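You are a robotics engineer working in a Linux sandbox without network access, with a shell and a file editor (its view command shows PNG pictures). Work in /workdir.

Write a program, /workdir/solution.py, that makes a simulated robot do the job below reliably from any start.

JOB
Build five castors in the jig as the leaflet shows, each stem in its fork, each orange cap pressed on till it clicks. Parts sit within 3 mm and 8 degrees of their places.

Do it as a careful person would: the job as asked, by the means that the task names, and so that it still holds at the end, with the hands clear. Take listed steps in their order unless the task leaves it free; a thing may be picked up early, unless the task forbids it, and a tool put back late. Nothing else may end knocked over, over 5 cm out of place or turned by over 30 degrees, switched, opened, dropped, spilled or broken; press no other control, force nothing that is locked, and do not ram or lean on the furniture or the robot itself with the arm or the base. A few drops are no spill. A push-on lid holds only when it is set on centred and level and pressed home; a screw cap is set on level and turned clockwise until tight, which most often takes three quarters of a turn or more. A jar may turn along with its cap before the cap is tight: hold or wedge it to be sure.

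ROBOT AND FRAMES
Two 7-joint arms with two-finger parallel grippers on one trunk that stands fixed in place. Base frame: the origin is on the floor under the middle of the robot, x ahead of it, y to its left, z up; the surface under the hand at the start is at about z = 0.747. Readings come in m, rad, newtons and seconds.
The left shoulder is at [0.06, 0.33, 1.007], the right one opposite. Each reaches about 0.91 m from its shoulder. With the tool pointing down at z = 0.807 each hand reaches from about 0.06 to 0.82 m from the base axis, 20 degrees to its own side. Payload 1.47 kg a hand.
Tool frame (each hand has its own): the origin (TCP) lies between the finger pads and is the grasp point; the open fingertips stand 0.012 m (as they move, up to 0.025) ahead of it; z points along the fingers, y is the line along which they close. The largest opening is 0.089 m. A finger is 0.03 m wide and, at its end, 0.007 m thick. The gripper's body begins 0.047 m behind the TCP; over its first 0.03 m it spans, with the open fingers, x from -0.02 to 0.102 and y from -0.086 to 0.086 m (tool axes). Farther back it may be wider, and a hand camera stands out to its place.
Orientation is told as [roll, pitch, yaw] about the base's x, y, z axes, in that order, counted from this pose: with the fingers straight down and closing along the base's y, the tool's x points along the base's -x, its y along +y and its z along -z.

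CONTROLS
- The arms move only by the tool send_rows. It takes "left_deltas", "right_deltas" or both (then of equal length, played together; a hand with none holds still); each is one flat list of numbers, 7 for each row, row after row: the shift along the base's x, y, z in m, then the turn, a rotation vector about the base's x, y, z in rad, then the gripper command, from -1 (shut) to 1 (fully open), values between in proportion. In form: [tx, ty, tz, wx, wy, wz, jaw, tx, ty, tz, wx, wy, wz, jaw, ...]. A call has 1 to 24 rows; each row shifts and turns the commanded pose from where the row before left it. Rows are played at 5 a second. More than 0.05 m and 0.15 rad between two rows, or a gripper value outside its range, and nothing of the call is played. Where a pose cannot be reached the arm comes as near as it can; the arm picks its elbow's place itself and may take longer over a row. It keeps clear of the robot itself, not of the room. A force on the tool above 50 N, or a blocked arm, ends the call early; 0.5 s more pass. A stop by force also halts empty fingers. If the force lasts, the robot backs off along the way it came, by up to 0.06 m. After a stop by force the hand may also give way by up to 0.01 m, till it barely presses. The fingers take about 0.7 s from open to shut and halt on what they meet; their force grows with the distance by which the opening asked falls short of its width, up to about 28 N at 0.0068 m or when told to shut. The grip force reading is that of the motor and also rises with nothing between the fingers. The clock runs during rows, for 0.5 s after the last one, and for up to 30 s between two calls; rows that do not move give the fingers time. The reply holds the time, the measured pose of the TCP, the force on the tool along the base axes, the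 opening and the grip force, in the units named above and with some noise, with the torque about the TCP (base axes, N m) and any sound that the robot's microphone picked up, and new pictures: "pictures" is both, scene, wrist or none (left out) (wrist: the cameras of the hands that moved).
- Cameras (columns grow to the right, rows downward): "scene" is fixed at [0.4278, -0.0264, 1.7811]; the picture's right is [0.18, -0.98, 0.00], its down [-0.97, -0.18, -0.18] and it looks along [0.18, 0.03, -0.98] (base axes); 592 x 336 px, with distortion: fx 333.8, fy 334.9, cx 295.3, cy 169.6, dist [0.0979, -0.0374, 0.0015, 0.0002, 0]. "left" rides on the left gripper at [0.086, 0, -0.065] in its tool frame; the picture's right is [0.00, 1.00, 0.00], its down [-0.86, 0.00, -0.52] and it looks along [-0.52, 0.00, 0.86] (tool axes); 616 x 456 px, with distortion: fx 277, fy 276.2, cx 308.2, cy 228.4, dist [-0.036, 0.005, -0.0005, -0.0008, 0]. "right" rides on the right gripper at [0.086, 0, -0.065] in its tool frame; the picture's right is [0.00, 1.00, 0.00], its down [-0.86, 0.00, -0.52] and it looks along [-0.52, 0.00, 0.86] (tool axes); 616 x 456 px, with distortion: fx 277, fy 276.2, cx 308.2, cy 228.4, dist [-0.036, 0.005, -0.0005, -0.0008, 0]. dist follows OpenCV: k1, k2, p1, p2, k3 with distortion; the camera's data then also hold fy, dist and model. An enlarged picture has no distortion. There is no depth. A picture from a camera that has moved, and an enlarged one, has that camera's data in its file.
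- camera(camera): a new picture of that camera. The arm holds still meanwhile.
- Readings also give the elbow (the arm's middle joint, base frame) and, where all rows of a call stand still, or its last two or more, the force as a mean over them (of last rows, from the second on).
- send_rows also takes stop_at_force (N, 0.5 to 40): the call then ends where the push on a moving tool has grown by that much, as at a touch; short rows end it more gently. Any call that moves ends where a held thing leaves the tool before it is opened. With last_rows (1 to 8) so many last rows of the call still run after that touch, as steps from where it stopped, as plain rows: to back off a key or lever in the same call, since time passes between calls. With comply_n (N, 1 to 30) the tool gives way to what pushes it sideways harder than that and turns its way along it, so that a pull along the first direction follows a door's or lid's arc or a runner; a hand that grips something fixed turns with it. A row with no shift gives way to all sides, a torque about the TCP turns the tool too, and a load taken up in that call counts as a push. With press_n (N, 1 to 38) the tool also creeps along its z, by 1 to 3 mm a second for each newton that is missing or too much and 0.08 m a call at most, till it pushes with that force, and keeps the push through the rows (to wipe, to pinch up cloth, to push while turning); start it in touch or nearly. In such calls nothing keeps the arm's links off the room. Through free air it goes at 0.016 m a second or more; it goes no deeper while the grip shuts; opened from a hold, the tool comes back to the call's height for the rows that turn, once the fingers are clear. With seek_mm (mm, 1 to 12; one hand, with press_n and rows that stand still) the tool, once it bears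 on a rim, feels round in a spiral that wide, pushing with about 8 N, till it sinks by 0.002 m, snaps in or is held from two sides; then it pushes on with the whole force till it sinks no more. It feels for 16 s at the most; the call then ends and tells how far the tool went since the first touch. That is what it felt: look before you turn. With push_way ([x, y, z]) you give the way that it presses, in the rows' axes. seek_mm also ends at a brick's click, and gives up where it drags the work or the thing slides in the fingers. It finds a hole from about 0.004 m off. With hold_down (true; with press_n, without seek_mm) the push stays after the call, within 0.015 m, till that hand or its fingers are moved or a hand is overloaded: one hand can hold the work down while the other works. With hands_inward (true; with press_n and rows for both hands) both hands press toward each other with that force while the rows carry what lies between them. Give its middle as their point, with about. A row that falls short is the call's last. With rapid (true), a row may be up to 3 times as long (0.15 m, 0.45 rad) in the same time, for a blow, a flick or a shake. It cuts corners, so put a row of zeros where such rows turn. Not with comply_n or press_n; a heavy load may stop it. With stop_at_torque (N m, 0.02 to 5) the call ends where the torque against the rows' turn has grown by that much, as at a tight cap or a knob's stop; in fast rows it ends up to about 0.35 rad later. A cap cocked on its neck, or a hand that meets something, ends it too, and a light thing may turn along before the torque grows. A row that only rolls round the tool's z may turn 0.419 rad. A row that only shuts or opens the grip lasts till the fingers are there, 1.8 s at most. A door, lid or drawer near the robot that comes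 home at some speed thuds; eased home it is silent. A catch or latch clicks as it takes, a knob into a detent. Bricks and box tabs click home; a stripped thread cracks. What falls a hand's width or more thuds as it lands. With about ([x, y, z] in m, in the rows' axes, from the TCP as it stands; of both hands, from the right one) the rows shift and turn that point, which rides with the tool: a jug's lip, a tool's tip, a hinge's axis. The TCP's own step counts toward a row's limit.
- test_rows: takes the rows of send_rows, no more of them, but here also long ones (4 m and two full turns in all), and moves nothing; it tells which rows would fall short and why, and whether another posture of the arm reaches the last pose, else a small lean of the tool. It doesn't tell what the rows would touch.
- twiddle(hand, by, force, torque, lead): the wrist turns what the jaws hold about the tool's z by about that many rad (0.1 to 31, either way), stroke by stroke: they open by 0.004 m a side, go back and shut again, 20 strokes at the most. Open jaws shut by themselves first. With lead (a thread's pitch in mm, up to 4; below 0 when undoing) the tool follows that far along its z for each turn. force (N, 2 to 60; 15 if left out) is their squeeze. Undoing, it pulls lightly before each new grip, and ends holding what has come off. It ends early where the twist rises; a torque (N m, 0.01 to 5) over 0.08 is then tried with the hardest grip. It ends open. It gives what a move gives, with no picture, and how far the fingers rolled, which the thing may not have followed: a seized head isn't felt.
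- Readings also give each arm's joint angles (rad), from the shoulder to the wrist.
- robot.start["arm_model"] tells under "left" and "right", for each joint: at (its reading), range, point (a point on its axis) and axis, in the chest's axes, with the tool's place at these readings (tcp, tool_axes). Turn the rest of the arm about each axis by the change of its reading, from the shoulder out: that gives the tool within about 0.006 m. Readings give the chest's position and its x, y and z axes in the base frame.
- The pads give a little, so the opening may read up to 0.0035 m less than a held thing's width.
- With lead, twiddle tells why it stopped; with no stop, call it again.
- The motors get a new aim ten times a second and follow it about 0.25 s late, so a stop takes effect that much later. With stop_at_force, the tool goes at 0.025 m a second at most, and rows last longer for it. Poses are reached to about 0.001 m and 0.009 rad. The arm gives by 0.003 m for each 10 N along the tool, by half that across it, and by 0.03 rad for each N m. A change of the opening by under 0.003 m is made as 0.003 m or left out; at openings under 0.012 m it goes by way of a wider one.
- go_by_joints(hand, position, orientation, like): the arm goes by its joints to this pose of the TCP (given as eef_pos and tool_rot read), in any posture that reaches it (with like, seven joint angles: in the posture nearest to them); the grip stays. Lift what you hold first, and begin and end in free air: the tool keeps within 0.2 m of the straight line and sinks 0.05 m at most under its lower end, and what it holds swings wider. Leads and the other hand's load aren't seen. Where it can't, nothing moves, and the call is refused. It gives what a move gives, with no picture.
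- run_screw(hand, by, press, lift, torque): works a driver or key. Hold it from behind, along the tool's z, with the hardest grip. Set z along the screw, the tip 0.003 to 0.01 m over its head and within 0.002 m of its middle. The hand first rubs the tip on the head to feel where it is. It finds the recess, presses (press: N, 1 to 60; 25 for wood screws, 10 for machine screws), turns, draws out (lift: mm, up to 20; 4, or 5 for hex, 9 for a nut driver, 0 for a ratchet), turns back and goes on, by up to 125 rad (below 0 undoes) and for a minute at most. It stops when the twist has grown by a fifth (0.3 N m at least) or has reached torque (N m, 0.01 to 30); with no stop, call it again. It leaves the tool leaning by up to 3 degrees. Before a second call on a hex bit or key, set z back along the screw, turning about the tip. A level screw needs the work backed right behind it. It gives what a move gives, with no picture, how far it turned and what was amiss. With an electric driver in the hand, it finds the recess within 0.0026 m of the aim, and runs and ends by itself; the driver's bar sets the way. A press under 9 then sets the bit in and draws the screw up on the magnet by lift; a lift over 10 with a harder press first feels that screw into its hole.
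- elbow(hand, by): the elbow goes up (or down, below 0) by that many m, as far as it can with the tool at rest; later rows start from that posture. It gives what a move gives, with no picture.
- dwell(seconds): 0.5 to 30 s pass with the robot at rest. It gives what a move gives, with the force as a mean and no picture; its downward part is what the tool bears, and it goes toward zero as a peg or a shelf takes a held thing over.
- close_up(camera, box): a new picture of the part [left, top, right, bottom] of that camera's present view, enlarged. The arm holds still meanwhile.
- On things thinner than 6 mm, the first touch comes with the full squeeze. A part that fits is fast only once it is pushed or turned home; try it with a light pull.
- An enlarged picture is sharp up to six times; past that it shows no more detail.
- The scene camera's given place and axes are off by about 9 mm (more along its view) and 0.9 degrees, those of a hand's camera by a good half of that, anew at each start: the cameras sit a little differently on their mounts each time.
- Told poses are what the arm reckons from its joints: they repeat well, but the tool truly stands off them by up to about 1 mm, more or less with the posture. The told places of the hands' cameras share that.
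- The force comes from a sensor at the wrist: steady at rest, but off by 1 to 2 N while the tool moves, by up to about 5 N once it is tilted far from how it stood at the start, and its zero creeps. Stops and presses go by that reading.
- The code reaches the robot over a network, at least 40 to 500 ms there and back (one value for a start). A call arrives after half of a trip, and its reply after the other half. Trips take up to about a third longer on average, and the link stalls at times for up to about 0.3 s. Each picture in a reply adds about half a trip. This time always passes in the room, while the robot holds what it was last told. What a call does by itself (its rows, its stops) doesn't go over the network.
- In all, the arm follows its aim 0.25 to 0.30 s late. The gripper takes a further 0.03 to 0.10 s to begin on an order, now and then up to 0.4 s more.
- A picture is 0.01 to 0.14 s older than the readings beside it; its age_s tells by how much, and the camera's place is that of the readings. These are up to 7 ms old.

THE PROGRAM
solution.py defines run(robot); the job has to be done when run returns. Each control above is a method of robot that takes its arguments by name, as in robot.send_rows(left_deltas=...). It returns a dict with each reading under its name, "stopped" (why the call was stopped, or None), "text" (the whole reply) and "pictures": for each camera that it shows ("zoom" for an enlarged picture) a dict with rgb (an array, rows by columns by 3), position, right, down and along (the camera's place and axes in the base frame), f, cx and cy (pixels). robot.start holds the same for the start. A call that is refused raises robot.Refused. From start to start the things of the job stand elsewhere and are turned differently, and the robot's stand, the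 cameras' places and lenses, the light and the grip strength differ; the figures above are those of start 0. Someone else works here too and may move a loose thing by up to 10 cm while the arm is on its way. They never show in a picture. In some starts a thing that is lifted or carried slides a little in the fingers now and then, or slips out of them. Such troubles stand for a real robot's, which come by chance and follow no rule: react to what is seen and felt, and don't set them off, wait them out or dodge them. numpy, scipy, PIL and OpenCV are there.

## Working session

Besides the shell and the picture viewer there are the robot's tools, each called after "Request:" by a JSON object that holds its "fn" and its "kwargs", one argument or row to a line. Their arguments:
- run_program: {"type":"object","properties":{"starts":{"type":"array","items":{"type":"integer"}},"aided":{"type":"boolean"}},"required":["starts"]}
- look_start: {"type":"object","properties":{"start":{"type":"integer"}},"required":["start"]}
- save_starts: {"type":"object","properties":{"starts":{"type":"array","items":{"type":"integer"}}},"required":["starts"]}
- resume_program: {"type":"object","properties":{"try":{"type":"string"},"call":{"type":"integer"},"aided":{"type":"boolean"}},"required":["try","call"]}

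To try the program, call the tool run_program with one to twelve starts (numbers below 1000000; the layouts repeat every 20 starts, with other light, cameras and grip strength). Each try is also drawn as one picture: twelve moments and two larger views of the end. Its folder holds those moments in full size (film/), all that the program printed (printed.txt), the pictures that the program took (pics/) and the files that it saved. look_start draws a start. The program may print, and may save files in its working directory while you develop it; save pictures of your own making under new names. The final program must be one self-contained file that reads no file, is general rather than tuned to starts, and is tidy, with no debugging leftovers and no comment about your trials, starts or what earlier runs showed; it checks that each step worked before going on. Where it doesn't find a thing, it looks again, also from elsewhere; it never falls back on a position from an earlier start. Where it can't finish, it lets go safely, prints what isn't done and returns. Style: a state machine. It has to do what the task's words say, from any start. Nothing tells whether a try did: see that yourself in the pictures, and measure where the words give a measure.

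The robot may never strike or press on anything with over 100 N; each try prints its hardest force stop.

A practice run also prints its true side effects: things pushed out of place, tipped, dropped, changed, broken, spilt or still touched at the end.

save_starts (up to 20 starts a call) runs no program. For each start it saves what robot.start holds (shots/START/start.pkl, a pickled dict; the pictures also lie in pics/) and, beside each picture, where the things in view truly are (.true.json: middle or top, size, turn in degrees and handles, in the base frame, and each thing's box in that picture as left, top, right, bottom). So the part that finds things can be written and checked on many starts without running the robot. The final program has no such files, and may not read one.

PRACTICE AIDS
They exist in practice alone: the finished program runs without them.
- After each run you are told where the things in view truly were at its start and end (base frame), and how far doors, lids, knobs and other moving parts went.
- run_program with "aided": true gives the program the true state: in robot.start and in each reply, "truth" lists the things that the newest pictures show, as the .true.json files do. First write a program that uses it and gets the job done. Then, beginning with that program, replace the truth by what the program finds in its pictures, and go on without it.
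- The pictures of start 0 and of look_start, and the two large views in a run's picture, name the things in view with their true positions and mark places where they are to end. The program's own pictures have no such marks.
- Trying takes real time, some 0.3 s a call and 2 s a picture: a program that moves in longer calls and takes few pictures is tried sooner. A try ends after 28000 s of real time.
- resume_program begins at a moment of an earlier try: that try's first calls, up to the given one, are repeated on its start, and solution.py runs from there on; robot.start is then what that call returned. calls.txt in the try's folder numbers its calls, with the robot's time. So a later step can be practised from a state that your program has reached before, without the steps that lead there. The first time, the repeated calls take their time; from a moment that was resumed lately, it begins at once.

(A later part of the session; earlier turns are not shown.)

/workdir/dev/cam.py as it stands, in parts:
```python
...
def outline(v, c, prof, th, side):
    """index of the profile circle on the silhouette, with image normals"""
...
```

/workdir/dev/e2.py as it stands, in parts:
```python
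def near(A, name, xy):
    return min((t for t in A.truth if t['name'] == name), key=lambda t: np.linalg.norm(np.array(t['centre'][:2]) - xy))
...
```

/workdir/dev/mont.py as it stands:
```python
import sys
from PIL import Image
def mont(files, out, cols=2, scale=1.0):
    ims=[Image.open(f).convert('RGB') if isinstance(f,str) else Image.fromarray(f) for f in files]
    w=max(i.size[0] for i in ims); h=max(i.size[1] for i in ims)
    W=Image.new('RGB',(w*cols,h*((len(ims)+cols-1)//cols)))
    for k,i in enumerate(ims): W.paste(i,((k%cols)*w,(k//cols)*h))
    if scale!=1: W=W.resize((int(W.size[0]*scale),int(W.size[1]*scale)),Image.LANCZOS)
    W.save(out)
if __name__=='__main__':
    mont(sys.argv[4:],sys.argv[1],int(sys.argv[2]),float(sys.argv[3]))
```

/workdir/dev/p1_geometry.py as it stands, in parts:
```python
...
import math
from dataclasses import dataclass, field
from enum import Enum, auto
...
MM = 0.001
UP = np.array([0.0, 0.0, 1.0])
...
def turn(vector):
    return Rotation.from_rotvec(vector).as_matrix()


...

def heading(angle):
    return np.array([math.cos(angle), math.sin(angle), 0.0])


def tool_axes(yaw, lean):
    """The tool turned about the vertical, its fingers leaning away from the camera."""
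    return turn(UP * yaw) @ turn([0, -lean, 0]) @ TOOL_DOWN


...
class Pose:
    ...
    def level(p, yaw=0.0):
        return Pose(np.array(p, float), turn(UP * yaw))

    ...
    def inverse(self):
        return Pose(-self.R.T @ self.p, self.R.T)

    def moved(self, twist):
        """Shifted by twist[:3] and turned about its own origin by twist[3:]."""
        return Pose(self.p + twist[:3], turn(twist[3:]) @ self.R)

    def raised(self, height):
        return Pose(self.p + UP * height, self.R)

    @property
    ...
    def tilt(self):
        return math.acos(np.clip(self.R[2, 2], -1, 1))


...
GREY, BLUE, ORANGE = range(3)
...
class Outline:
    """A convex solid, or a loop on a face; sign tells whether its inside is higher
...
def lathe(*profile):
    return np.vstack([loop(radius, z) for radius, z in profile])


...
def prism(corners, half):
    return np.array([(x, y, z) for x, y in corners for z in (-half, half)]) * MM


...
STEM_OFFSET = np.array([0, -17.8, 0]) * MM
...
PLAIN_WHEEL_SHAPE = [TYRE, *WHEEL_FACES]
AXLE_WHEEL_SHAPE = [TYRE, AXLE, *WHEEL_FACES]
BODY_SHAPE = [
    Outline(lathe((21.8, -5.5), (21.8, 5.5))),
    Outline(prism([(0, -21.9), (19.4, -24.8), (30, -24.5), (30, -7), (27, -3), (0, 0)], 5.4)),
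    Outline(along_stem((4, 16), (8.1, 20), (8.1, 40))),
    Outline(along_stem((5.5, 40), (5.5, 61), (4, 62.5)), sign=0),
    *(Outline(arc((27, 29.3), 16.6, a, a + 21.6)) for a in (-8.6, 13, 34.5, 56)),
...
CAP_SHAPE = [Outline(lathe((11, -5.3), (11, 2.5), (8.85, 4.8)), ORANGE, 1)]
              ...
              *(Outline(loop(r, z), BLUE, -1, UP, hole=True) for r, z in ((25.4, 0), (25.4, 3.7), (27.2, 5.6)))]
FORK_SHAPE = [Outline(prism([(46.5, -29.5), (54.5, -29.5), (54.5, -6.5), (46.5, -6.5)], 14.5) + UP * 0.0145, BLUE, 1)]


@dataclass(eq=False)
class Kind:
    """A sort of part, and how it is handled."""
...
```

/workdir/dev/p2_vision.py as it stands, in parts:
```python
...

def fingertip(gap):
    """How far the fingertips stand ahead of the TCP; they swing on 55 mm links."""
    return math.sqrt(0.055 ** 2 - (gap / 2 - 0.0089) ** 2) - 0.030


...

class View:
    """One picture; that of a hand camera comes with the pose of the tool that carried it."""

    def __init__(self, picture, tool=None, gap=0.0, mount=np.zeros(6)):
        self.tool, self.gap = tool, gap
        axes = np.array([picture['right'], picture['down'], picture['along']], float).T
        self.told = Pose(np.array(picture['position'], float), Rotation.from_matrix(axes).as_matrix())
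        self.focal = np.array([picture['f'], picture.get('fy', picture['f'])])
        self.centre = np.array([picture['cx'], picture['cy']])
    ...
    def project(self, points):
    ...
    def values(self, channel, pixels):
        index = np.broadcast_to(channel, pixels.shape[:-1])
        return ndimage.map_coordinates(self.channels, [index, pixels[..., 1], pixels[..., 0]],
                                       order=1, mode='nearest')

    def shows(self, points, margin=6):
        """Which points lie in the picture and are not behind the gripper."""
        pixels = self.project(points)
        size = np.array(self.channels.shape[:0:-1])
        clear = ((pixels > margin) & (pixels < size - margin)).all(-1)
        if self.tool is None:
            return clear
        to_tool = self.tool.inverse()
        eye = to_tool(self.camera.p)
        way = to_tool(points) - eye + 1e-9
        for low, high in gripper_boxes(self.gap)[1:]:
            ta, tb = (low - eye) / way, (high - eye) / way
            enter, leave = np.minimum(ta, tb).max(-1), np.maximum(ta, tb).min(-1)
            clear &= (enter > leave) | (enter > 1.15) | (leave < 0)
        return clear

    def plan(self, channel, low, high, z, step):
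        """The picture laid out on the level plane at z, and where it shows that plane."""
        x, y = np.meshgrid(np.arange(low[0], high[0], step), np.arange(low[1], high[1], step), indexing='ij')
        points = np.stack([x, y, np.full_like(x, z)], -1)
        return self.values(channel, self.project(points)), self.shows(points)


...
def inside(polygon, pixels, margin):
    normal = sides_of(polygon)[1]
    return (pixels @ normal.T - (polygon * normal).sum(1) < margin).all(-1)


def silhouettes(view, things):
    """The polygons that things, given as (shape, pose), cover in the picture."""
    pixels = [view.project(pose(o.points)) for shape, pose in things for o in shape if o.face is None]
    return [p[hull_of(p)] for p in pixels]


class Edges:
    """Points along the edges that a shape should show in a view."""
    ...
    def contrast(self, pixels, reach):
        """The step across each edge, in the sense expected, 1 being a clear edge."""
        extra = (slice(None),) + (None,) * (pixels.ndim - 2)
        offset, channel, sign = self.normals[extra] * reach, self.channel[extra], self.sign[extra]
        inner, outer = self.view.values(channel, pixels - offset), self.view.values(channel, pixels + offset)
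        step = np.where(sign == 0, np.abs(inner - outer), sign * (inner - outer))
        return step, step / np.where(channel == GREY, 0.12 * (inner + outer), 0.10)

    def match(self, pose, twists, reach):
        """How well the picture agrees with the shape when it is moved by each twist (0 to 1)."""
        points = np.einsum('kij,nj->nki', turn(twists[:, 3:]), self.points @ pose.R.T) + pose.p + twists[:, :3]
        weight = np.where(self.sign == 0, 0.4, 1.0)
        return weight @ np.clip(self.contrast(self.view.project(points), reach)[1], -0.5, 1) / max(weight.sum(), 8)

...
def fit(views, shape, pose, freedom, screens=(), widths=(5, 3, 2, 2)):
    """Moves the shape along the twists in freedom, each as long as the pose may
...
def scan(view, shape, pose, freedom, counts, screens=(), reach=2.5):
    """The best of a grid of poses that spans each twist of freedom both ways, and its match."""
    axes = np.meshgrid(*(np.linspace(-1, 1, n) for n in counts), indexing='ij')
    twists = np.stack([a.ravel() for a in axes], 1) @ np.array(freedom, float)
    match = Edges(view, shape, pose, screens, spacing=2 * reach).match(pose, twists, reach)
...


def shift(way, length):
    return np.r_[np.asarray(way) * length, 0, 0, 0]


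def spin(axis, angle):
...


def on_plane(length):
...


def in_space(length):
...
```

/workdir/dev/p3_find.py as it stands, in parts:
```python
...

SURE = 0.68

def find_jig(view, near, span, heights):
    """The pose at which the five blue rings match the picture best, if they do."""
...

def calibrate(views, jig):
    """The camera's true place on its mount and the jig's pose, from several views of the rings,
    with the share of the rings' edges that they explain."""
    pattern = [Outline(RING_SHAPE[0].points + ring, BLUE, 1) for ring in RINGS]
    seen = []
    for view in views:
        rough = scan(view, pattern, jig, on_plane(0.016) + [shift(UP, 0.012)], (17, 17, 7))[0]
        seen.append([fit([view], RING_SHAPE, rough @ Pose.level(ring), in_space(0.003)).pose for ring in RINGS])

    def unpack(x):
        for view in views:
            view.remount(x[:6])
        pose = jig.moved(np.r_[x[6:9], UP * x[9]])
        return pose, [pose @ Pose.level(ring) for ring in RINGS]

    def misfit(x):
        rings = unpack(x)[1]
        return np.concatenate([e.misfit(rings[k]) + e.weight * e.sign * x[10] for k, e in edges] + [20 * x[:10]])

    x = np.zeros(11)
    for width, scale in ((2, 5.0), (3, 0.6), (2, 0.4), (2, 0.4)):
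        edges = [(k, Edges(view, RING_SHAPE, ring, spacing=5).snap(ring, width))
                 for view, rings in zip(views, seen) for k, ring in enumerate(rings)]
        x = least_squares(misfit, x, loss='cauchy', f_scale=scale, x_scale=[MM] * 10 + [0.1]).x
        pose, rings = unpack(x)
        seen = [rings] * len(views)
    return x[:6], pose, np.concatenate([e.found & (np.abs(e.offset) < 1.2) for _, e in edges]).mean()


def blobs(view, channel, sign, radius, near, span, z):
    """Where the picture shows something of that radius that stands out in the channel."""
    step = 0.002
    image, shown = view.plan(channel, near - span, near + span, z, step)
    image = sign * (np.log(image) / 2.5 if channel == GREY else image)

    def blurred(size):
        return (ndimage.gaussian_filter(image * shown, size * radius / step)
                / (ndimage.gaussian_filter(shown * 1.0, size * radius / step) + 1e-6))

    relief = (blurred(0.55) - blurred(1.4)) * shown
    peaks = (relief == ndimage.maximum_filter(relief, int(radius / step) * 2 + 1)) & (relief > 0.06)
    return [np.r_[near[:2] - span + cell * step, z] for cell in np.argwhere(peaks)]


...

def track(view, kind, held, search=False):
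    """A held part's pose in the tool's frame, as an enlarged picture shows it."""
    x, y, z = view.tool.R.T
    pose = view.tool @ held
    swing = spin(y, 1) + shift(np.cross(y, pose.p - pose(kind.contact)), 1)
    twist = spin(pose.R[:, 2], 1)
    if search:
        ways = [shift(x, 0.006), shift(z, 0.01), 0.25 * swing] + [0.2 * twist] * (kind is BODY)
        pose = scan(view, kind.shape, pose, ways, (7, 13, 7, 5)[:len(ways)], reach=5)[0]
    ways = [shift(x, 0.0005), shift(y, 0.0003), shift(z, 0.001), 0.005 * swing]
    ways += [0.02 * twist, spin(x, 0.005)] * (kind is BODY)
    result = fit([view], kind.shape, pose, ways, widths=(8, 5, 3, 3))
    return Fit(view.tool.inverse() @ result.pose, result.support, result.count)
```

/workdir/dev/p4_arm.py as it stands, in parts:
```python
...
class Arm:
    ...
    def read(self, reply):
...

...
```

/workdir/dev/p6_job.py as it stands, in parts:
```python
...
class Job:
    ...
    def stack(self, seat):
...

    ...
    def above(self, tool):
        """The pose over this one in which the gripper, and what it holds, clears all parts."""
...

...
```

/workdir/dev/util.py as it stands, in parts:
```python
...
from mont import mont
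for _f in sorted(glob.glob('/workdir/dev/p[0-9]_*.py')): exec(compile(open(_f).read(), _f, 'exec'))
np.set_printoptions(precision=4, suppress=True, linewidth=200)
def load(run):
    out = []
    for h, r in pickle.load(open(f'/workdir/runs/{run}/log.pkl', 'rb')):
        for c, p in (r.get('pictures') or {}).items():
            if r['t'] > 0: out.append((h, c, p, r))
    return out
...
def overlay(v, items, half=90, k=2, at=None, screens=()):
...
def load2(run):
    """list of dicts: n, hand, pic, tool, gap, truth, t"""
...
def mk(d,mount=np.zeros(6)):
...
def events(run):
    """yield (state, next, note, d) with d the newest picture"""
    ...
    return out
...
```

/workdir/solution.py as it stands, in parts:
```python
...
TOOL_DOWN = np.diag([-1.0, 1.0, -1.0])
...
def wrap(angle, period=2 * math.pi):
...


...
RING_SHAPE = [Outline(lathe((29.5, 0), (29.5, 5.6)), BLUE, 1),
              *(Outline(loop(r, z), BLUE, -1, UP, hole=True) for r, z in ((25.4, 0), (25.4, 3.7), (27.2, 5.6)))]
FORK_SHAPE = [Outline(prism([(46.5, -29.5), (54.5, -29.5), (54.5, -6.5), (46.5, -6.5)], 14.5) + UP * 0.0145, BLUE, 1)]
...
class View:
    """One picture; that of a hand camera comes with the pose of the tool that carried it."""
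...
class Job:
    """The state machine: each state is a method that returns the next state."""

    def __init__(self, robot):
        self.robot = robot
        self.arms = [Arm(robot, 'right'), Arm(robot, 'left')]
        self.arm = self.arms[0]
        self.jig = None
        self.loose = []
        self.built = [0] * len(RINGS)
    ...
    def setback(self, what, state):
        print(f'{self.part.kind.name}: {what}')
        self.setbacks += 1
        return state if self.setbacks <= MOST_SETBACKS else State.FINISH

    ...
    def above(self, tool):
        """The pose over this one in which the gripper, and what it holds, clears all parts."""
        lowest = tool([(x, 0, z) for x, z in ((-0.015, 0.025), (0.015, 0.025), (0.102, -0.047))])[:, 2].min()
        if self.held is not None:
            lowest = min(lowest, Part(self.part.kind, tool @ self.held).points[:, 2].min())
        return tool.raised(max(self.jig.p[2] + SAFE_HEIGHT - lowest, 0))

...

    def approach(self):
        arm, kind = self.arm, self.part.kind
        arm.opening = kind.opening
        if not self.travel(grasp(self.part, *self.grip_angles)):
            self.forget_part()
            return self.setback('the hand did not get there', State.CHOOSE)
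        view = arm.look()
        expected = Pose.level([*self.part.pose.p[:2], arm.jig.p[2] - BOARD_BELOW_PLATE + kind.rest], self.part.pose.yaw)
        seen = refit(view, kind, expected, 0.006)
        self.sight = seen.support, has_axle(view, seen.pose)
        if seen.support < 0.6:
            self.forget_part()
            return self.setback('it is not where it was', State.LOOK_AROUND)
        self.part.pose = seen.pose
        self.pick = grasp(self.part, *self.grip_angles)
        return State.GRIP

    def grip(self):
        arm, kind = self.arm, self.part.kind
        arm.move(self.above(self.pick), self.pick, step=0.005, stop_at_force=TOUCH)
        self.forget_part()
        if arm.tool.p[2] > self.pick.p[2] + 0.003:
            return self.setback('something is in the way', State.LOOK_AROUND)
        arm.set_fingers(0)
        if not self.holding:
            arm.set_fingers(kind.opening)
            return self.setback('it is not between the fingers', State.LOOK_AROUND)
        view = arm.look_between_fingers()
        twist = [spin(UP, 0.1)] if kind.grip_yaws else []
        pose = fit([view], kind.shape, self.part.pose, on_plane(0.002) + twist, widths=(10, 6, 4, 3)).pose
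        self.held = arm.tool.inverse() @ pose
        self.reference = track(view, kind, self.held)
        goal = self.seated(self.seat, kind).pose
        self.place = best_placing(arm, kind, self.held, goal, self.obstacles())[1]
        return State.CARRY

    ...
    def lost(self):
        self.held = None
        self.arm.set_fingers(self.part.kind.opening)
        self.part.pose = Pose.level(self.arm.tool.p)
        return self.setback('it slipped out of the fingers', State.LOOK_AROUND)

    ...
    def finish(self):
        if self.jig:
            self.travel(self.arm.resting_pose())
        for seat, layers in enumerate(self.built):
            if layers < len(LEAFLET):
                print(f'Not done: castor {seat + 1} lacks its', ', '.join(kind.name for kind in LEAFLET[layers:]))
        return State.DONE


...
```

```bash
cd /workdir/dev; mkdir -p old1; cp p[0-9]_*.py trace.py util.py harness.py old1/; python3 - <<'EOF'
s=open('p1_geometry.py').read()
s=s.replace("from dataclasses import dataclass, field","from dataclasses import dataclass")
s=s.replace('''    def raised(self, height):
        return Pose(self.p + UP * height, self.R)
''','''    def twist_to(self, other):
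        return np.r_[other.p - self.p, Rotation.from_matrix(other.R @ self.R.T).as_rotvec()]

    def raised(self, height):
        return Pose(self.p + UP * height, self.R)

    def stepped(self, x=0.0, y=0.0, z=0.0):
        """Shifted along its own axes."""
        return Pose(self([x, y, z]), self.R)
''')
s=s.replace('''def heading(angle):''','''def distance(a, b):
    """How far two points lie apart as seen from above."""
    return np.linalg.norm(np.subtract(a, b)[..., :2], axis=-1)


def angle_between(a, b):
    return math.acos(np.clip(a @ b, -1, 1))


def heading(angle):''')
s=s.replace("return math.acos(np.clip(self.R[2, 2], -1, 1))","return angle_between(self.R[:, 2], UP)")
s=s[:s.index("@dataclass(eq=False)\nclass Kind")]
s+='''PEG_SHAPE = [Outline(lathe((7, -19), (7, -9), (3, 6))),
             Outline(prism([(46, -25), (54, -25), (54, -11), (46, -11)], 6.5) - UP * 0.012)]

# The jig's frame lies on its plate, amid the five rings, with x along the stems.
RINGS = np.array([(-42, -85, 0), (-42, 0, 0), (-42, 85, 0), (63, -42.5, 0), (63, 42.5, 0)]) * MM
BOARD_BELOW_PLATE = 0.004


def points_of(shape):
    return np.vstack([outline.points for outline in shape])


# ---------------------------------------------------------------------------
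# The gripper, and the ways in which it can hold each part
# ---------------------------------------------------------------------------

ALL_YAWS = np.radians(np.arange(0, 360, 8))
LEANS = (0, 0.08, 0.16, -0.16, 0.22, 0.28, -0.28, 0.34, 0.42, 0.5)


def fingertip(gap):
    """How far the fingertips stand ahead of the TCP; they swing on 55 mm links."""
    return math.sqrt(0.055 ** 2 - (gap / 2 - 0.0089) ** 2) - 0.030


def gripper_boxes(gap):
    """Lowest and highest corners, in the tool's frame, of the camera, the wrist, the palm and the fingers."""
    tip, pad = fingertip(gap), gap / 2
    boxes = [((0.024, -0.045, -0.1), (0.102, 0.045, -0.047)), ((-0.055, -0.055, -0.25), (0.055, 0.055, -0.1)),
             ((-0.03, -0.09, -0.1), (0.024, 0.09, -0.045))]
    for side in (-1, 1):
        for inner, outer, back, front in ((0, 0.008, 0.045, 0), (0, 0.016, 0.045, 0.014), (0.002, 0.045, 0.09, 0.036)):
            boxes.append(((-0.0155, side * (pad + inner), tip - back), (0.0155, side * (pad + outer), tip - front)))
    return np.sort(np.array(boxes), axis=1)


def gripper_points(gap, count=2):
    """A grid of points in each of the gripper's boxes."""
    shares = np.stack(np.meshgrid(*[np.linspace(0, 1, count)] * 3), -1).reshape(-1, 3)
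    return np.vstack([low + shares * (high - low) for low, high in gripper_boxes(gap)])


@dataclass(eq=False)
class Grip:
    tool: Pose  # in the part's frame
    width: float
    opening: float

    @property
    def slant(self):
        """The angle between the fingers and the axle."""
        return math.pi - self.tool.tilt


def grips_from_end(contact, depth, width, opening, yaws=ALL_YAWS, leans=LEANS, flip=0.0):
    """Grips along the axle, with the fingertips reaching past the point of contact by depth."""
    grips = []
    for lean in leans:
        for yaw in yaws:
            axes = turn([flip, 0, 0]) @ tool_axes(yaw, lean)
            tool = Pose(contact, axes).stepped(z=depth - 0.013 * abs(lean) - fingertip(width))
            grips.append(Grip(tool, width, opening))
    return grips


def grips_from_side(contact, depth, width, opening, axis=UP):
    """Grips across a cylinder, from all around it."""
    square = Rotation.align_vectors([axis], [[1, 0, 0]])[0].as_matrix()
    return [Grip(Pose(contact, turn(axis * roll) @ square @ tool_axes(yaw, lean)).stepped(z=depth - fingertip(width)),
                 width, opening)
            for roll in ALL_YAWS for yaw in (0, math.pi) for lean in np.arange(-0.75, 0.8, 0.25)]


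@dataclass(eq=False)
class Kind:
    """A sort of part, and how it is handled."""
    name: str
    shape: list
    rest: float          # height of its origin over the board
    seated: float        # the same over the jig's plate, once it is in place
    travel: float        # how far it slides into its place
    grips: list          # those with which it can be set in
    rescue_grips: list   # those for when it has fallen over
    round: bool = True


ORIGIN = np.zeros(3)
AXLE_WHEEL = Kind('axle wheel', AXLE_WHEEL_SHAPE, rest=0.008, seated=0.008, travel=0.006,
                  grips=grips_from_end(UP * 0.035, 0.015, 0.008, 0.034),
                  rescue_grips=grips_from_side(ORIGIN, 0.008, 0.050, 0.064))
BODY = Kind('body', BODY_SHAPE, rest=0.019, seated=0.025, travel=0.041, round=False,
            grips=grips_from_end(heading(0.61) * 0.0037, 0.0065, 0.051, 0.066,
                                 yaws=np.radians([125, 135, 145, -55, -45, -65])),
            rescue_grips=grips_from_side(STEM_OFFSET + [0.059, 0, 0], 0.004, 0.011, 0.028, axis=heading(0)))
PLAIN_WHEEL = Kind('plain wheel', PLAIN_WHEEL_SHAPE, rest=0.008, seated=0.042, travel=0.023,
                   grips=grips_from_end(ORIGIN, 0.006, 0.050, 0.062),
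                   rescue_grips=grips_from_side(ORIGIN, 0.006, 0.050, 0.064))
CAP = Kind('cap', CAP_SHAPE, rest=0.0053, seated=0.0555, travel=0.007,
           grips=grips_from_end(ORIGIN, 0.0038, 0.022, 0.036),
           rescue_grips=grips_from_side(ORIGIN, 0.003, 0.022, 0.036)
           + grips_from_end(ORIGIN, -0.002, 0.022, 0.036, leans=(0,), flip=math.pi))
LEAFLET = (AXLE_WHEEL, BODY, PLAIN_WHEEL, CAP)


@dataclass(eq=False)
class Part:
    kind: Kind
    pose: Pose
    support: float = 1.0  # the share of its edges that the pictures showed

    @property
    def points(self):
        return self.pose(points_of(self.kind.shape))

    @property
    def figure(self):
        return self.kind.shape, self.pose
'''
s=s.replace("FORK_SHAPE = [Outline(prism([(46.5, -29.5), (54.5, -29.5), (54.5, -6.5), (46.5, -6.5)], 14.5) + UP * 0.0145, BLUE, 1)]\n\n\n","FORK_SHAPE = [Outline(prism([(46.5, -29.5), (54.5, -29.5), (54.5, -6.5), (46.5, -6.5)], 14.5) + UP * 0.0145, BLUE, 1)]\n")
open('p1_geometry.py','w').write(s)

s=open('p2_vision.py').read()
s=s[:s.index("def fingertip")]+s[s.index("class View"):]
s=s.replace("gripper_boxes(self.gap)[1:]","gripper_boxes(self.gap)[2:]")
s=s.replace('''    def plan(self, channel, low, high, z, step):
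        """The picture laid out on the level plane at z, and where it shows that plane."""
        x, y = np.meshgrid(np.arange(low[0], high[0], step), np.arange(low[1], high[1], step), indexing='ij')
        points = np.stack([x, y, np.full_like(x, z)], -1)
        return self.values(channel, self.project(points)), self.shows(points)
''','''    def plan(self, channel, low, high, z, step, screens=()):
        """The picture laid out on the level plane at z, and where it shows that plane."""
        x, y = np.meshgrid(np.arange(low[0], high[0], step), np.arange(low[1], high[1], step), indexing='ij')
        points = np.stack([x, y, np.full_like(x, z)], -1)
        pixels, shown = self.project(points), self.shows(points)
        for polygon in silhouettes(self, screens):
            shown &= ~inside(polygon, pixels, 3.0)
        return self.values(channel, pixels), shown
''')
s=s.replace('''        """The step across each edge, in the sense expected, 1 being a clear edge."""''','''        """The step across each edge, in the sense expected, and its strength, 1 being a clear edge.
        A change of tint adds to the strength, as it tells a thing from a shadow."""''')
s=s.replace('''        return step, step / np.where(channel == GREY, 0.12 * (inner + outer), 0.10)''','''        tint = np.abs(self.view.values(BLUE, pixels - offset) - self.view.values(BLUE, pixels + offset)) * (step > 0)
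        return step, np.where(channel == GREY, step / (0.12 * (inner + outer)) + tint / 0.1, step / 0.1)''')
s=s.replace("np.clip(self.contrast(self.view.project(points), reach)[1], -0.5, 1)","np.tanh(self.contrast(self.view.project(points), reach)[1] / 3)")
s=s.replace('''def shift(way, length):''','''def wander(views, shape, pose, freedom, screens=()):
    """Closes in on the best pose by trying ever smaller random twists, and gives its match."""
    random = np.random.default_rng(0)
    for spread, reach in ((1, 5), (1, 4), (0.6, 4), (0.5, 3), (0.3, 3), (0.2, 2)):
        twists = random.normal(0, spread, (300, len(freedom))) @ np.array(freedom)
        twists[0] = 0
        match = np.mean([Edges(view, shape, pose, screens, spacing=7).match(pose, twists, reach) for view in views], 0)
        pose = pose.moved(twists[np.argsort(match)[-4:]].mean(0))
    return pose, float(match.max())


def shift(way, length):''')
open('p2_vision.py','w').write(s)

s=open('p3_find.py').read()
s=s[:s.index("def blobs")]
s+='''def blobs(view, kind, near, span, level, screens=()):
    """Where the picture shows something of a part's colour and size, the plainest first."""
    step = 0.002
    channel, radius, z = (ORANGE, 0.011, level + 0.008) if kind is CAP else (GREY, 0.021, level + 0.018)
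    image, shown = view.plan(channel, near - span, near + span, z, step, screens)
    if channel == GREY:
        image = -np.log(image) / 2.5

    def blurred(size):
        return (ndimage.gaussian_filter(image * shown, size * radius / step)
                / (ndimage.gaussian_filter(shown * 1.0, size * radius / step) + 0.02))

    image = image - np.median(image[shown]) if shown.any() else image
    relief = (blurred(0.55) - blurred(1.4)) * shown
    peaks = (relief == ndimage.maximum_filter(relief, int(radius / step) * 2 + 1)) & (relief > 0.06)
    cells = sorted(np.argwhere(peaks), key=lambda cell: -relief[tuple(cell)])
    return [np.r_[near[:2] - span + cell * step, z] for cell in cells]


def has_axle(view, pose):
    """How clearly an axle stands out from a wheel."""
    heights = np.arange(0.012, 0.047, 0.002)
    across = np.cross(pose.R[:, 2], pose.p - view.camera.p)
    across /= np.linalg.norm(across) + 1e-9
    line = pose(np.outer(heights, UP))
    seen = view.shows(line)
    grey = view.values(GREY, view.project(line[:, None] + np.outer([-6.5, -2.5, 0, 2.5, 6.5], across) * MM))
    step = np.abs(np.log(grey[:, [1, 3]] / grey[:, [0, 4]])).sum(1)
    return float(np.median(step[seen])) if seen.any() else 0.0


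def swivel(kind, pose, angle):
    return [] if kind.round else [spin(pose.R[:, 2], angle)]


def any_way(kind, pose, length, angle):
    return in_space(length) + [spin(pose.R[:, 0], angle), spin(pose.R[:, 1], angle)] + swivel(kind, pose, angle)


def refit(views, kind, pose, span, screens=()):
    """Finds a part anew that has kept its height and its tilt, and lies within span of the pose."""
    count = 2 * math.ceil(span / 0.0015) + 1
    twist = swivel(kind, pose, 0.15)
    pose = scan(views[-1], kind.shape, pose, on_plane(span) + twist, (count, count) + (5,) * len(twist), screens)[0]
    result = fit(views, kind.shape, pose, on_plane(0.003) + twist, screens)
    return Part(kind, result.pose, result.support)


def identify(view, spot, level):
    """The wheel or body that explains a dark spot best."""
    wheel = refit([view], PLAIN_WHEEL, Pose.level([*spot[:2], level + PLAIN_WHEEL.rest]), 0.016)
    if has_axle(view, wheel.pose) > AXLE_SEEN:
        wheel = refit([view], AXLE_WHEEL, wheel.pose, 0.0015)
    if wheel.support > 0.78:
        return wheel
    trials = [Pose.level([*spot[:2], level + BODY.rest], yaw).stepped(x=-0.012)
              for yaw in np.radians(np.arange(0, 360, 15))]
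    matches = sorted((scan(view, BODY_SHAPE, trial, on_plane(0.027), (19, 19), reach=3) for trial in trials),
                     key=lambda match: -match[1])
    return max(wheel, *(refit([view], BODY, pose, 0.004) for pose, _ in matches[:2]), key=lambda part: part.support)


def find_parts(view, near, span, level):
    """The parts that the picture shows standing on the level, within span of a point."""
    found = [identify(view, spot, level) for spot in blobs(view, BODY, near, span, level)]
    found += [refit([view], CAP, Pose.level([*spot[:2], level + CAP.rest]), 0.005)
              for spot in blobs(view, CAP, near, span, level)]
    return [part for part in found if part.support > SURE and view.shows(part.points).mean() > 0.85]


def settle(views, kind, pose, level):
    """Fits a part that lies about so to several views; it is taken to stand level,
    and on the given level, where the pictures allow that."""
    free = fit(views, kind.shape, pose, any_way(kind, pose, 0.004, 0.1))
    pose = free.pose
    plumb = UP * np.sign(pose.R[2, 2])
    if angle_between(pose.R[:, 2], plumb) > (0.25 if kind is CAP else 0.07):
        return Part(kind, pose, free.support)
    pose = Pose(pose.p, Rotation.align_vectors([plumb], [pose.R[:, 2]])[0].as_matrix() @ pose.R)
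    result = fit(views, kind.shape, pose, in_space(0.003) + swivel(kind, pose, 0.1))
    gap = level + kind.rest - result.pose.p[2]
    if abs(gap) < 0.002:
        result = fit(views, kind.shape, result.pose.raised(gap), on_plane(0.003) + swivel(kind, pose, 0.1))
    return Part(kind, result.pose, result.support)


def examine(views, part, level):
    """A known part as closer views show it."""
    kind = part.kind
    pose = refit(views[-1:], kind, part.pose, 0.006).pose
    seen = settle(views, kind, pose, level)
    if seen.support < 0.8:
        pose = wander(views, kind.shape, pose, any_way(kind, pose, 0.003, 0.15))[0]
        seen = max(seen, settle(views, kind, pose, level), key=lambda option: option.support)
    return seen


def postures(kind):
    """Rotations that cover all the ways in which a part may lie."""
    step = math.pi / (6 if kind.round else 4)
    spins = [0] if kind.round else np.radians(np.arange(0, 360, 15))
    for tilt in np.arange(0, (math.pi / 2 if kind is PLAIN_WHEEL else math.pi) + 0.1, step):
        count = max(1, round(2 * math.pi * math.sin(tilt) / step))
        for way in np.linspace(0, 2 * math.pi, count, endpoint=False):
            for angle in spins:
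                yield Rotation.from_euler('ZYZ', [way, tilt, angle]).as_matrix()


def locate(views, kind, spot, floors, level):
    """The likely poses of a part that lies near the spot in any way, on any of the floors."""
    points, trials = points_of(kind.shape), []
    for axes in postures(kind):
        low, high = (points @ axes.T).min(0), (points @ axes.T).max(0)
        for floor in floors:
            pose = Pose(np.r_[spot[:2] - (low + high)[:2] / 2, floor - low[2]], axes)
            trials.append(scan(views[0], kind.shape, pose, on_plane(0.024), (13, 13), reach=4))
    trials = sorted(trials, key=lambda trial: -trial[1])[:16]
    trials = [wander(views, kind.shape, pose, any_way(kind, pose, 0.004, 0.2)) for pose, _ in trials]
    return [settle(views, kind, pose, level) for pose, _ in sorted(trials, key=lambda trial: -trial[1])[:6]]


def track(view, kind, held, contact, search=False):
    """A held part's pose in the tool's frame, as an enlarged picture shows it."""
    x, y, z = view.tool.R.T
    pose = view.tool @ held
    swing = spin(y, 1) + shift(np.cross(y, pose.p - view.tool(contact)), 1)
    if search:
        ways = [shift(x, 0.006), shift(z, 0.01), 0.25 * swing] + swivel(kind, pose, 0.2)
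        pose = scan(view, kind.shape, pose, ways, (7, 13, 7, 5)[:len(ways)], reach=5)[0]
    ways = [shift(x, 0.0005), shift(y, 0.0003), shift(z, 0.001), 0.005 * swing]
    if not kind.round:
        ways += [spin(pose.R[:, 2], 0.02), spin(x, 0.005)]
    result = fit([view], kind.shape, pose, ways, widths=(8, 5, 3, 3))
    return Part(kind, view.tool.inverse() @ result.pose, result.support)
'''
s=s.replace("SURE = 0.68","SURE = 0.7\nAXLE_SEEN = 0.33")
open('p3_find.py','w').write(s)
EOF
cat > t13.py <<'EOF'
from util import *
from PIL import Image
ims=[]
for run,ns in (('009_start26',(131,129)),('009_start28',(158,160))):
    e=[e for e in events(run) if e['n']==max(ns)][0]; D={d['n']:d for d in load2(run)}; V=[mk(D[n],e['mount']) for n in ns]; J=Pose(*e['jig']); lvl=J.p[2]-0.004
    t=[t for t in e['truth'] if t['tilt']>3][0]; print(t)
    B=blobs(V[0],BODY,np.array(t['centre']),0.1,lvl); s=min(B,key=lambda b:distance(b,t['centre'])); print(s)
    t0=time.time(); R=locate(V,BODY,s,[lvl],lvl); print(time.time()-t0)
    for p in R: print(p.pose([0.0205,0.0015,0]),round(np.degrees(p.pose.tilt)),round(p.support,2),'low',round(p.points[:,2].min()-lvl,4),p.pose.R[2])
    b=max(R,key=lambda p:p.support); ims+=[overlay(v,[b.figure],80,2.5) for v in V]
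Image.fromarray(np.hstack(ims)).save('/tmp/a.png')
EOF
python3 t13.py
```

```text
{'name': 'castor body', 'centre': [0.556, -0.21, 0.764], 'size': [0.055, 0.084, 0.034], 'yaw': 116.0, 'tilt': 165, 'foot_top_z': [0.735, 0.793]}
[ 0.562  -0.206   0.7664]
6.968611240386963
[ 0.5562 -0.21    0.7658] 160 0.7 low -0.0007 [ 0.2491  0.2345 -0.9397]
[ 0.5569 -0.2094  0.7716] 152 0.59 low 0.0018 [ 0.2804  0.3788 -0.882 ]
[ 0.5564 -0.2103  0.7643] 165 0.75 low -0.0 [ 0.2239  0.1364 -0.965 ]
[ 0.5564 -0.2103  0.7652] 163 0.73 low 0.0 [ 0.2421  0.1627 -0.9565]
[ 0.5419 -0.2025  0.7677] 29 0.43 low -0.0008 [0.2069 0.4323 0.8777]
[ 0.5407 -0.2059  0.7531] 22 0.43 low -0.0142 [-0.3565 -0.1174  0.9269]
{'name': 'castor body', 'centre': [0.689, -0.228, 0.764], 'size': [0.055, 0.084, 0.034], 'yaw': 20.0, 'tilt': 165, 'foot_top_z': [0.735, 0.794]}
[ 0.683  -0.212   0.7666]
7.090644598007202
[ 0.6891 -0.2275  0.7646] 165 0.75 low -0.0005 [ 0.2361  0.1217 -0.9641]
[ 0.6905 -0.2268  0.7547] 166 0.6 low -0.013 [-0.1986 -0.1506 -0.9684]
[ 0.6933 -0.2087  0.7675] 32 0.44 low -0.0076 [0.4931 0.1915 0.8486]
[ 0.6864 -0.2256  0.7678] 155 0.57 low -0.004 [ 0.4299  0.013  -0.9028]
[ 0.6998 -0.2126  0.7697] 20 0.38 low -0.0022 [ 0.3131 -0.1203  0.9421]
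[ 0.6905 -0.224   0.7628] 116 0.5 low -0.0063 [-0.5865 -0.6761 -0.4459]
```

View /tmp/a.png

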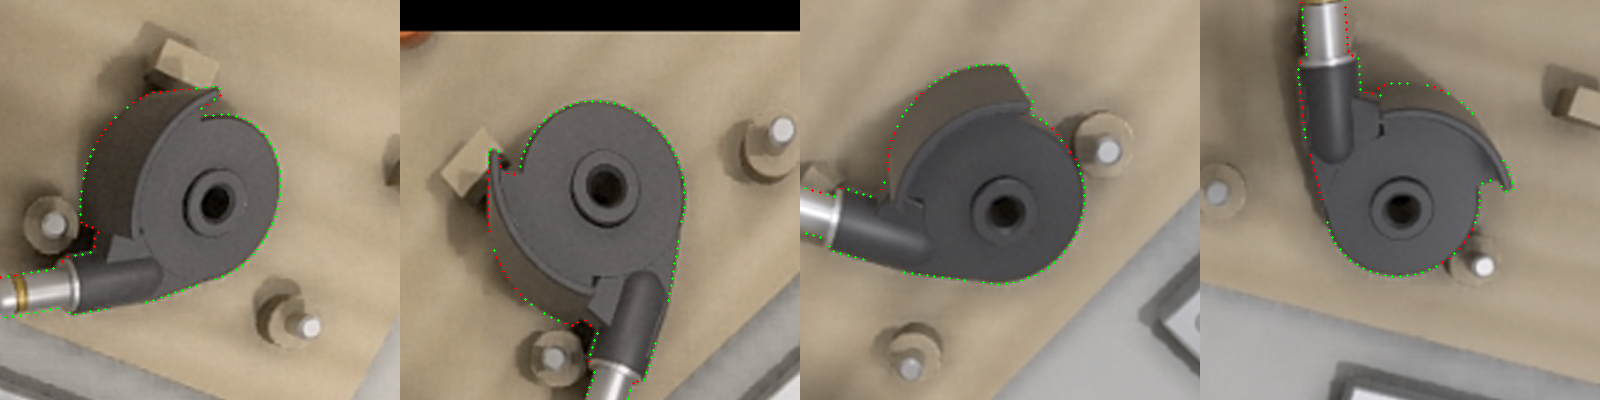

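```bash
cd /workdir/dev; cat > p4_arm.py <<'EOF'


# ---------------------------------------------------------------------------
# The arms
# ---------------------------------------------------------------------------

FULL_OPENING = 0.0888
STILL = np.zeros(6)


def angles_of(tool):
    return Rotation.from_matrix(tool.R @ TOOL_DOWN).as_euler('xyz')


def axes_of(angles):
    return Rotation.from_euler('xyz', angles).as_matrix() @ TOOL_DOWN


class Arm:
    """One arm with its gripper and its camera."""

    def __init__(self, robot, hand):
        self.robot, self.hand = robot, hand
        self.side = 1 if hand == 'left' else -1
        chest = Pose(np.array(robot.start['chest position']), np.array(robot.start['chest axes']).T)
        self.shoulder = chest(robot.start['arm_model'][hand]['point'][0])
        self.mount = np.zeros(6)  # how the camera sits off its told place
        self.jig = None           # where this arm finds the jig
        self.opening = FULL_OPENING
        self.clicked = False
        self.read(robot.start)

    def read(self, reply):
        self.tool = Pose(np.array(reply[self.hand + '_eef_pos']), axes_of(reply[self.hand + '_tool_rot']))
        self.gap = reply[self.hand + '_finger_gap']
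        self.joints = reply[self.hand + '_joint angles']
        self.stopped = reply['stopped']
        self.clicked |= any(word in str(reply.get('heard')) for word in ('snap', 'click'))

    def bearing(self, point):
        return math.atan2(point[1] - self.shoulder[1], point[0] - self.shoulder[0])

    def roll(self, tool):
        """How far the wrist is turned from its stop, at which the camera faces the shoulder."""
        return (angles_of(tool)[2] - self.bearing(tool.p)) % (2 * math.pi)

    def reaches(self, tool):
        flange = tool.p - 0.2466 * tool.R[:, 2] - self.shoulder
        along = flange @ tool.R[:, 2]
        stretch = math.hypot(math.sqrt(flange @ flange - along ** 2) - 0.076, along)
        return 0.25 < stretch < 0.641 and 0.25 < self.roll(tool) < 2 * math.pi - 0.25

    def is_at(self, target):
        off = self.tool.twist_to(target)
        return np.linalg.norm(off[:3]) < 0.005 and np.linalg.norm(off[3:]) < 0.05

    def send(self, rows, **options):
        jaw = 2 * self.opening / FULL_OPENING - 1
        for first in range(0, len(rows), 24):
            deltas = [float(value) for row in rows[first:first + 24] for value in (*row, jaw)]
            self.read(self.robot.send_rows(**{self.hand + '_deltas': deltas}, pictures='none', **options))
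            if self.stopped:
                return False
        return True

    def move(self, *targets, step=0.04, settle=0, **options):
        """Goes through the poses in straight lines and tells whether it got to the last one."""
        rows = []
        for start, target in zip([self.tool, *targets], targets):
            twist = start.twist_to(target)
            count = math.ceil(max(np.linalg.norm(twist[:3]) / step, np.linalg.norm(twist[3:]) / 0.13, 1))
            rows += [twist / count] * count
        return self.send(rows + [STILL] * settle, **options) and self.is_at(targets[-1])

    def sweep(self, start, target):
        """Poses from start to target on the way round that keeps the wrist off its stop."""
        roll = math.pi + self.side * self.joints[6]
        roll += wrap(self.roll(start) - roll)
        yaw = self.roll(target) + self.bearing(target.p) - roll - self.bearing(start.p)
        rest = start.moved(spin(UP, yaw)).twist_to(target)
        return [start.moved(spin(UP, share * yaw)).moved(share * rest)
                for share in np.linspace(0, 1, 2 + int(abs(yaw) / 2))]

    def go_by_joints(self, tool, like):
        try:
            self.read(self.robot.go_by_joints(hand=self.hand, position=tool.p.tolist(),
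                                              orientation=angles_of(tool).tolist(), like=like))
        except self.robot.Refused:
            return False
        return self.is_at(tool)

    def take_posture(self, tool):
        """Goes to a pose in free air with the elbow up and the wrist clear of its stops."""
        like = [-self.side * self.bearing(tool.p), 0.2, 0, 1.9, 0, 1.2, self.side * (self.roll(tool) - math.pi)]
        return self.go_by_joints(tool, like) or self.move(*self.sweep(self.tool, tool))

    def face_other_hand(self, tool):
        return self.go_by_joints(tool, [0.2, 0.4, 0, 2.0, -1.3, 1.4, 0])

    def set_fingers(self, opening):
        self.opening = opening
        return self.send([STILL])

    def holds(self, grip):
        return abs(self.gap - grip.width) < 0.0035

    def look(self):
        return View(self.robot.camera(camera=self.hand)['pictures'][self.hand], self.tool, self.gap, self.mount)

    def look_between_fingers(self):
        picture = self.robot.close_up(camera=self.hand, box=[168, 180, 448, 387])['pictures']['zoom']
        return View(picture, self.tool, self.gap, self.mount)

    def viewpoint(self, point, roll, lean, way):
        """The pose in which the camera has the point in the open, above the fingers."""
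        yaw = self.bearing(point) + roll
        axes, slant = tool_axes(yaw, lean), 0.38 + lean
        camera = point + way * (math.cos(slant) * UP - math.sin(slant) * heading(yaw))
        return Pose(camera - axes @ [0.086, 0, -0.064], axes)

    def viewpoints(self, point, way, count):
        """Poses within reach that show the point from above and then from sides far apart."""
        options = [self.viewpoint(point, roll, lean, way)
                   for lean in (-0.25, 0, 0.2, 0.35, 0.5) for roll in (1.6, 1.0, 0.4, 2.4, 3.2, 4.0, 5.0, 5.8)]
        options = [tool for tool in options if self.reaches(tool)] or options[-6:-5]
        chosen = options[:1]
        while len(chosen) < count:
            chosen.append(max(options, key=lambda tool: min(
                distance(tool([0.086, 0, -0.064]), other([0.086, 0, -0.064])) for other in chosen)))
        return chosen[:1] + sorted(chosen[1:], key=self.roll)

    def resting_pose(self):
        bearing = self.side * 0.35
        return Pose(self.shoulder + 0.48 * heading(bearing) - 0.03 * UP, tool_axes(bearing + 0.6, 0))
EOF
cat > p5_plan.py <<'EOF'


# ---------------------------------------------------------------------------
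# Choosing grips
# ---------------------------------------------------------------------------

def clearance(points, gap):
    """The least distance between the gripper and points in the tool's frame."""
    low, high = gripper_boxes(gap).transpose(1, 0, 2)
    outside = np.maximum(np.maximum(low - points[:, None], points[:, None] - high), 0)
    return np.linalg.norm(outside, axis=-1).min(initial=1.0)


def slope(tool):
    return angle_between(tool.R[:, 2], -UP)


def effort(arm, tool, gap, obstacles, floor):
    """How awkward a pose is for the arm; infinite if it is out of reach or too tight."""
    if slope(tool) > 0.7 or not (arm.reaches(tool) and arm.reaches(tool.raised(0.08))):
        return math.inf
    near = obstacles[distance(obstacles, tool.p) < 0.13]
    room = clearance(tool.inverse()(np.vstack([near, near - 0.012 * UP])), gap)
    if room < 0.0005 or tool(gripper_points(gap))[:, 2].min() < floor:
        return math.inf
    return slope(tool) + 0.1 * abs(arm.roll(tool) - 0.5) + 100 * max(0.008 - room, 0)


def picking_effort(arm, part, grip, obstacles):
    return effort(arm, part.pose @ grip.tool, grip.opening, obstacles, part.points[:, 2].min())


def best_placing(arm, goal, held, gap, obstacles):
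    """The easiest pose of the tool that brings a held part to its goal, with its effort."""
    tools = [goal.pose @ Pose.level(ORIGIN, yaw) @ held.inverse() for yaw in (ALL_YAWS if goal.kind.round else [0])]
    return min(((effort(arm, tool, gap, obstacles, arm.jig.p[2]), tool) for tool in tools), key=lambda pair: pair[0])


def best_grip(arm, part, grips, obstacles, sequel):
    """The grip that takes the least effort, the sequel's included, with that effort."""
    grips = [grip for grip in grips if slope(part.pose @ grip.tool) < 0.7]
    picks = sorted(((picking_effort(arm, part, grip, obstacles), grip) for grip in grips), key=lambda pair: pair[0])
    least, best = math.inf, None
    for cost, grip in picks[:40]:
        if cost < least:
            cost += sequel(grip)
            if cost < least:
                least, best = cost, grip
    return least, best


def taking_over(kind, held, gap):
    """The grip with which the other hand can best take a held part by its proper end, if there is one."""
    giver = held.inverse()(gripper_points(gap, 6))
    for back in (0, 0.003):
        grips = [Grip(grip.tool.stepped(z=-back), grip.width, grip.opening) for grip in kind.grips if grip.slant < 0.01]
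        rooms = [min(clearance(grip.tool.inverse()(giver), grip.opening),
                     clearance((held @ grip.tool)(gripper_points(grip.opening, 6)), gap)) for grip in grips]
        if max(rooms) > (0.0005 if kind is CAP else 0.004):
            return grips[np.argmax(rooms)]
    return None


def meeting(giver, held, grip, point):
    """The part's pose at which two hands that hold it both point as far down as they can."""
    ways = [held.inverse().R[:, 2], grip.tool.R[:, 2]]
    half = angle_between(*ways) / 2
    inward = np.array([0, -giver.side * math.sin(half), 0])
    wanted = [inward - UP * math.cos(half), -inward - UP * math.cos(half)]
    square = np.cross(*ways) if half < 1.55 else grip.tool.R[:, 1]
    axes = Rotation.align_vectors([*wanted, [giver.side, 0, 0]], [*ways, square / np.linalg.norm(square)])[0]
    return Pose(point, axes.as_matrix())


def righting(held):
    """The lean of the tool that holds a part the most upright, and the tilt that remains."""
    tilt, lean = min((Pose(ORIGIN, tool_axes(0, lean) @ held.R).tilt, lean) for lean in np.arange(-0.9, 0.41, 0.05))
    return lean, tilt


def rescue_effort(kind, grip):
    """How hard it is to get a part upright that is held in this grip."""
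    held = grip.tool.inverse()
    if grip.slant > 1.7 and taking_over(kind, held, grip.width):
        return 2.0
    return 2.0 + 3 * righting(held)[1]
EOF
cat > p6_job.py <<'EOF'


# ---------------------------------------------------------------------------
# The job
# ---------------------------------------------------------------------------

CALIBRATION_VIEWS = ((0.7, 0, 0.26), (0.7, 0.4, 0.21), (0.9, 0, 0.17), (2.1, 0.35, 0.22), (2.1, -0.3, 0.22),
                     (3.5, 0, 0.2))
# Places in the jig's frame; those that come in pairs are given for the left.
BOARD = np.array([0.11, 0.22, 0])
SEARCH_SPOTS = [np.array([x, y, 0]) for x in (-0.16, 0.02, 0.2) for y in (-0.22, 0, 0.22)]
FREE_SPOTS = [np.array([-0.17, y, 0]) for y in (0.04, -0.04, -0.12, 0.12)]
MEETING_POINT = np.array([-0.15, 0.02, 0.18])
STATION = np.array([0.31, 0.35])

SAFE_HEIGHT = 0.073
TOUCH = 5
MOST_SETBACKS = 25


class State(Enum):
    PREPARE = auto()
    CALIBRATE = auto()
    CHOOSE = auto()
    SEARCH = auto()
    INSPECT = auto()
    APPROACH = auto()
    GRIP = auto()
    HAND_OVER = auto()
    PUT_DOWN = auto()
    CARRY = auto()
    INSERT = auto()
    RELEASE = auto()
    PRESS = auto()
    FINISH = auto()
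    DONE = auto()


class Job:
    """The state machine: each state is a method that returns the next state."""

    def __init__(self, robot):
        self.robot = robot
        self.arms = [Arm(robot, 'right'), Arm(robot, 'left')]
        self.arm = self.arms[0]
        self.jig = None
        self.built = [0] * len(RINGS)  # how many parts each castor has
        self.loose = []                # the parts that are known to lie about
        self.pegs = []                 # the poses of the holders on which the bodies come
        self.unsearched = []           # places to look over when a part is missing
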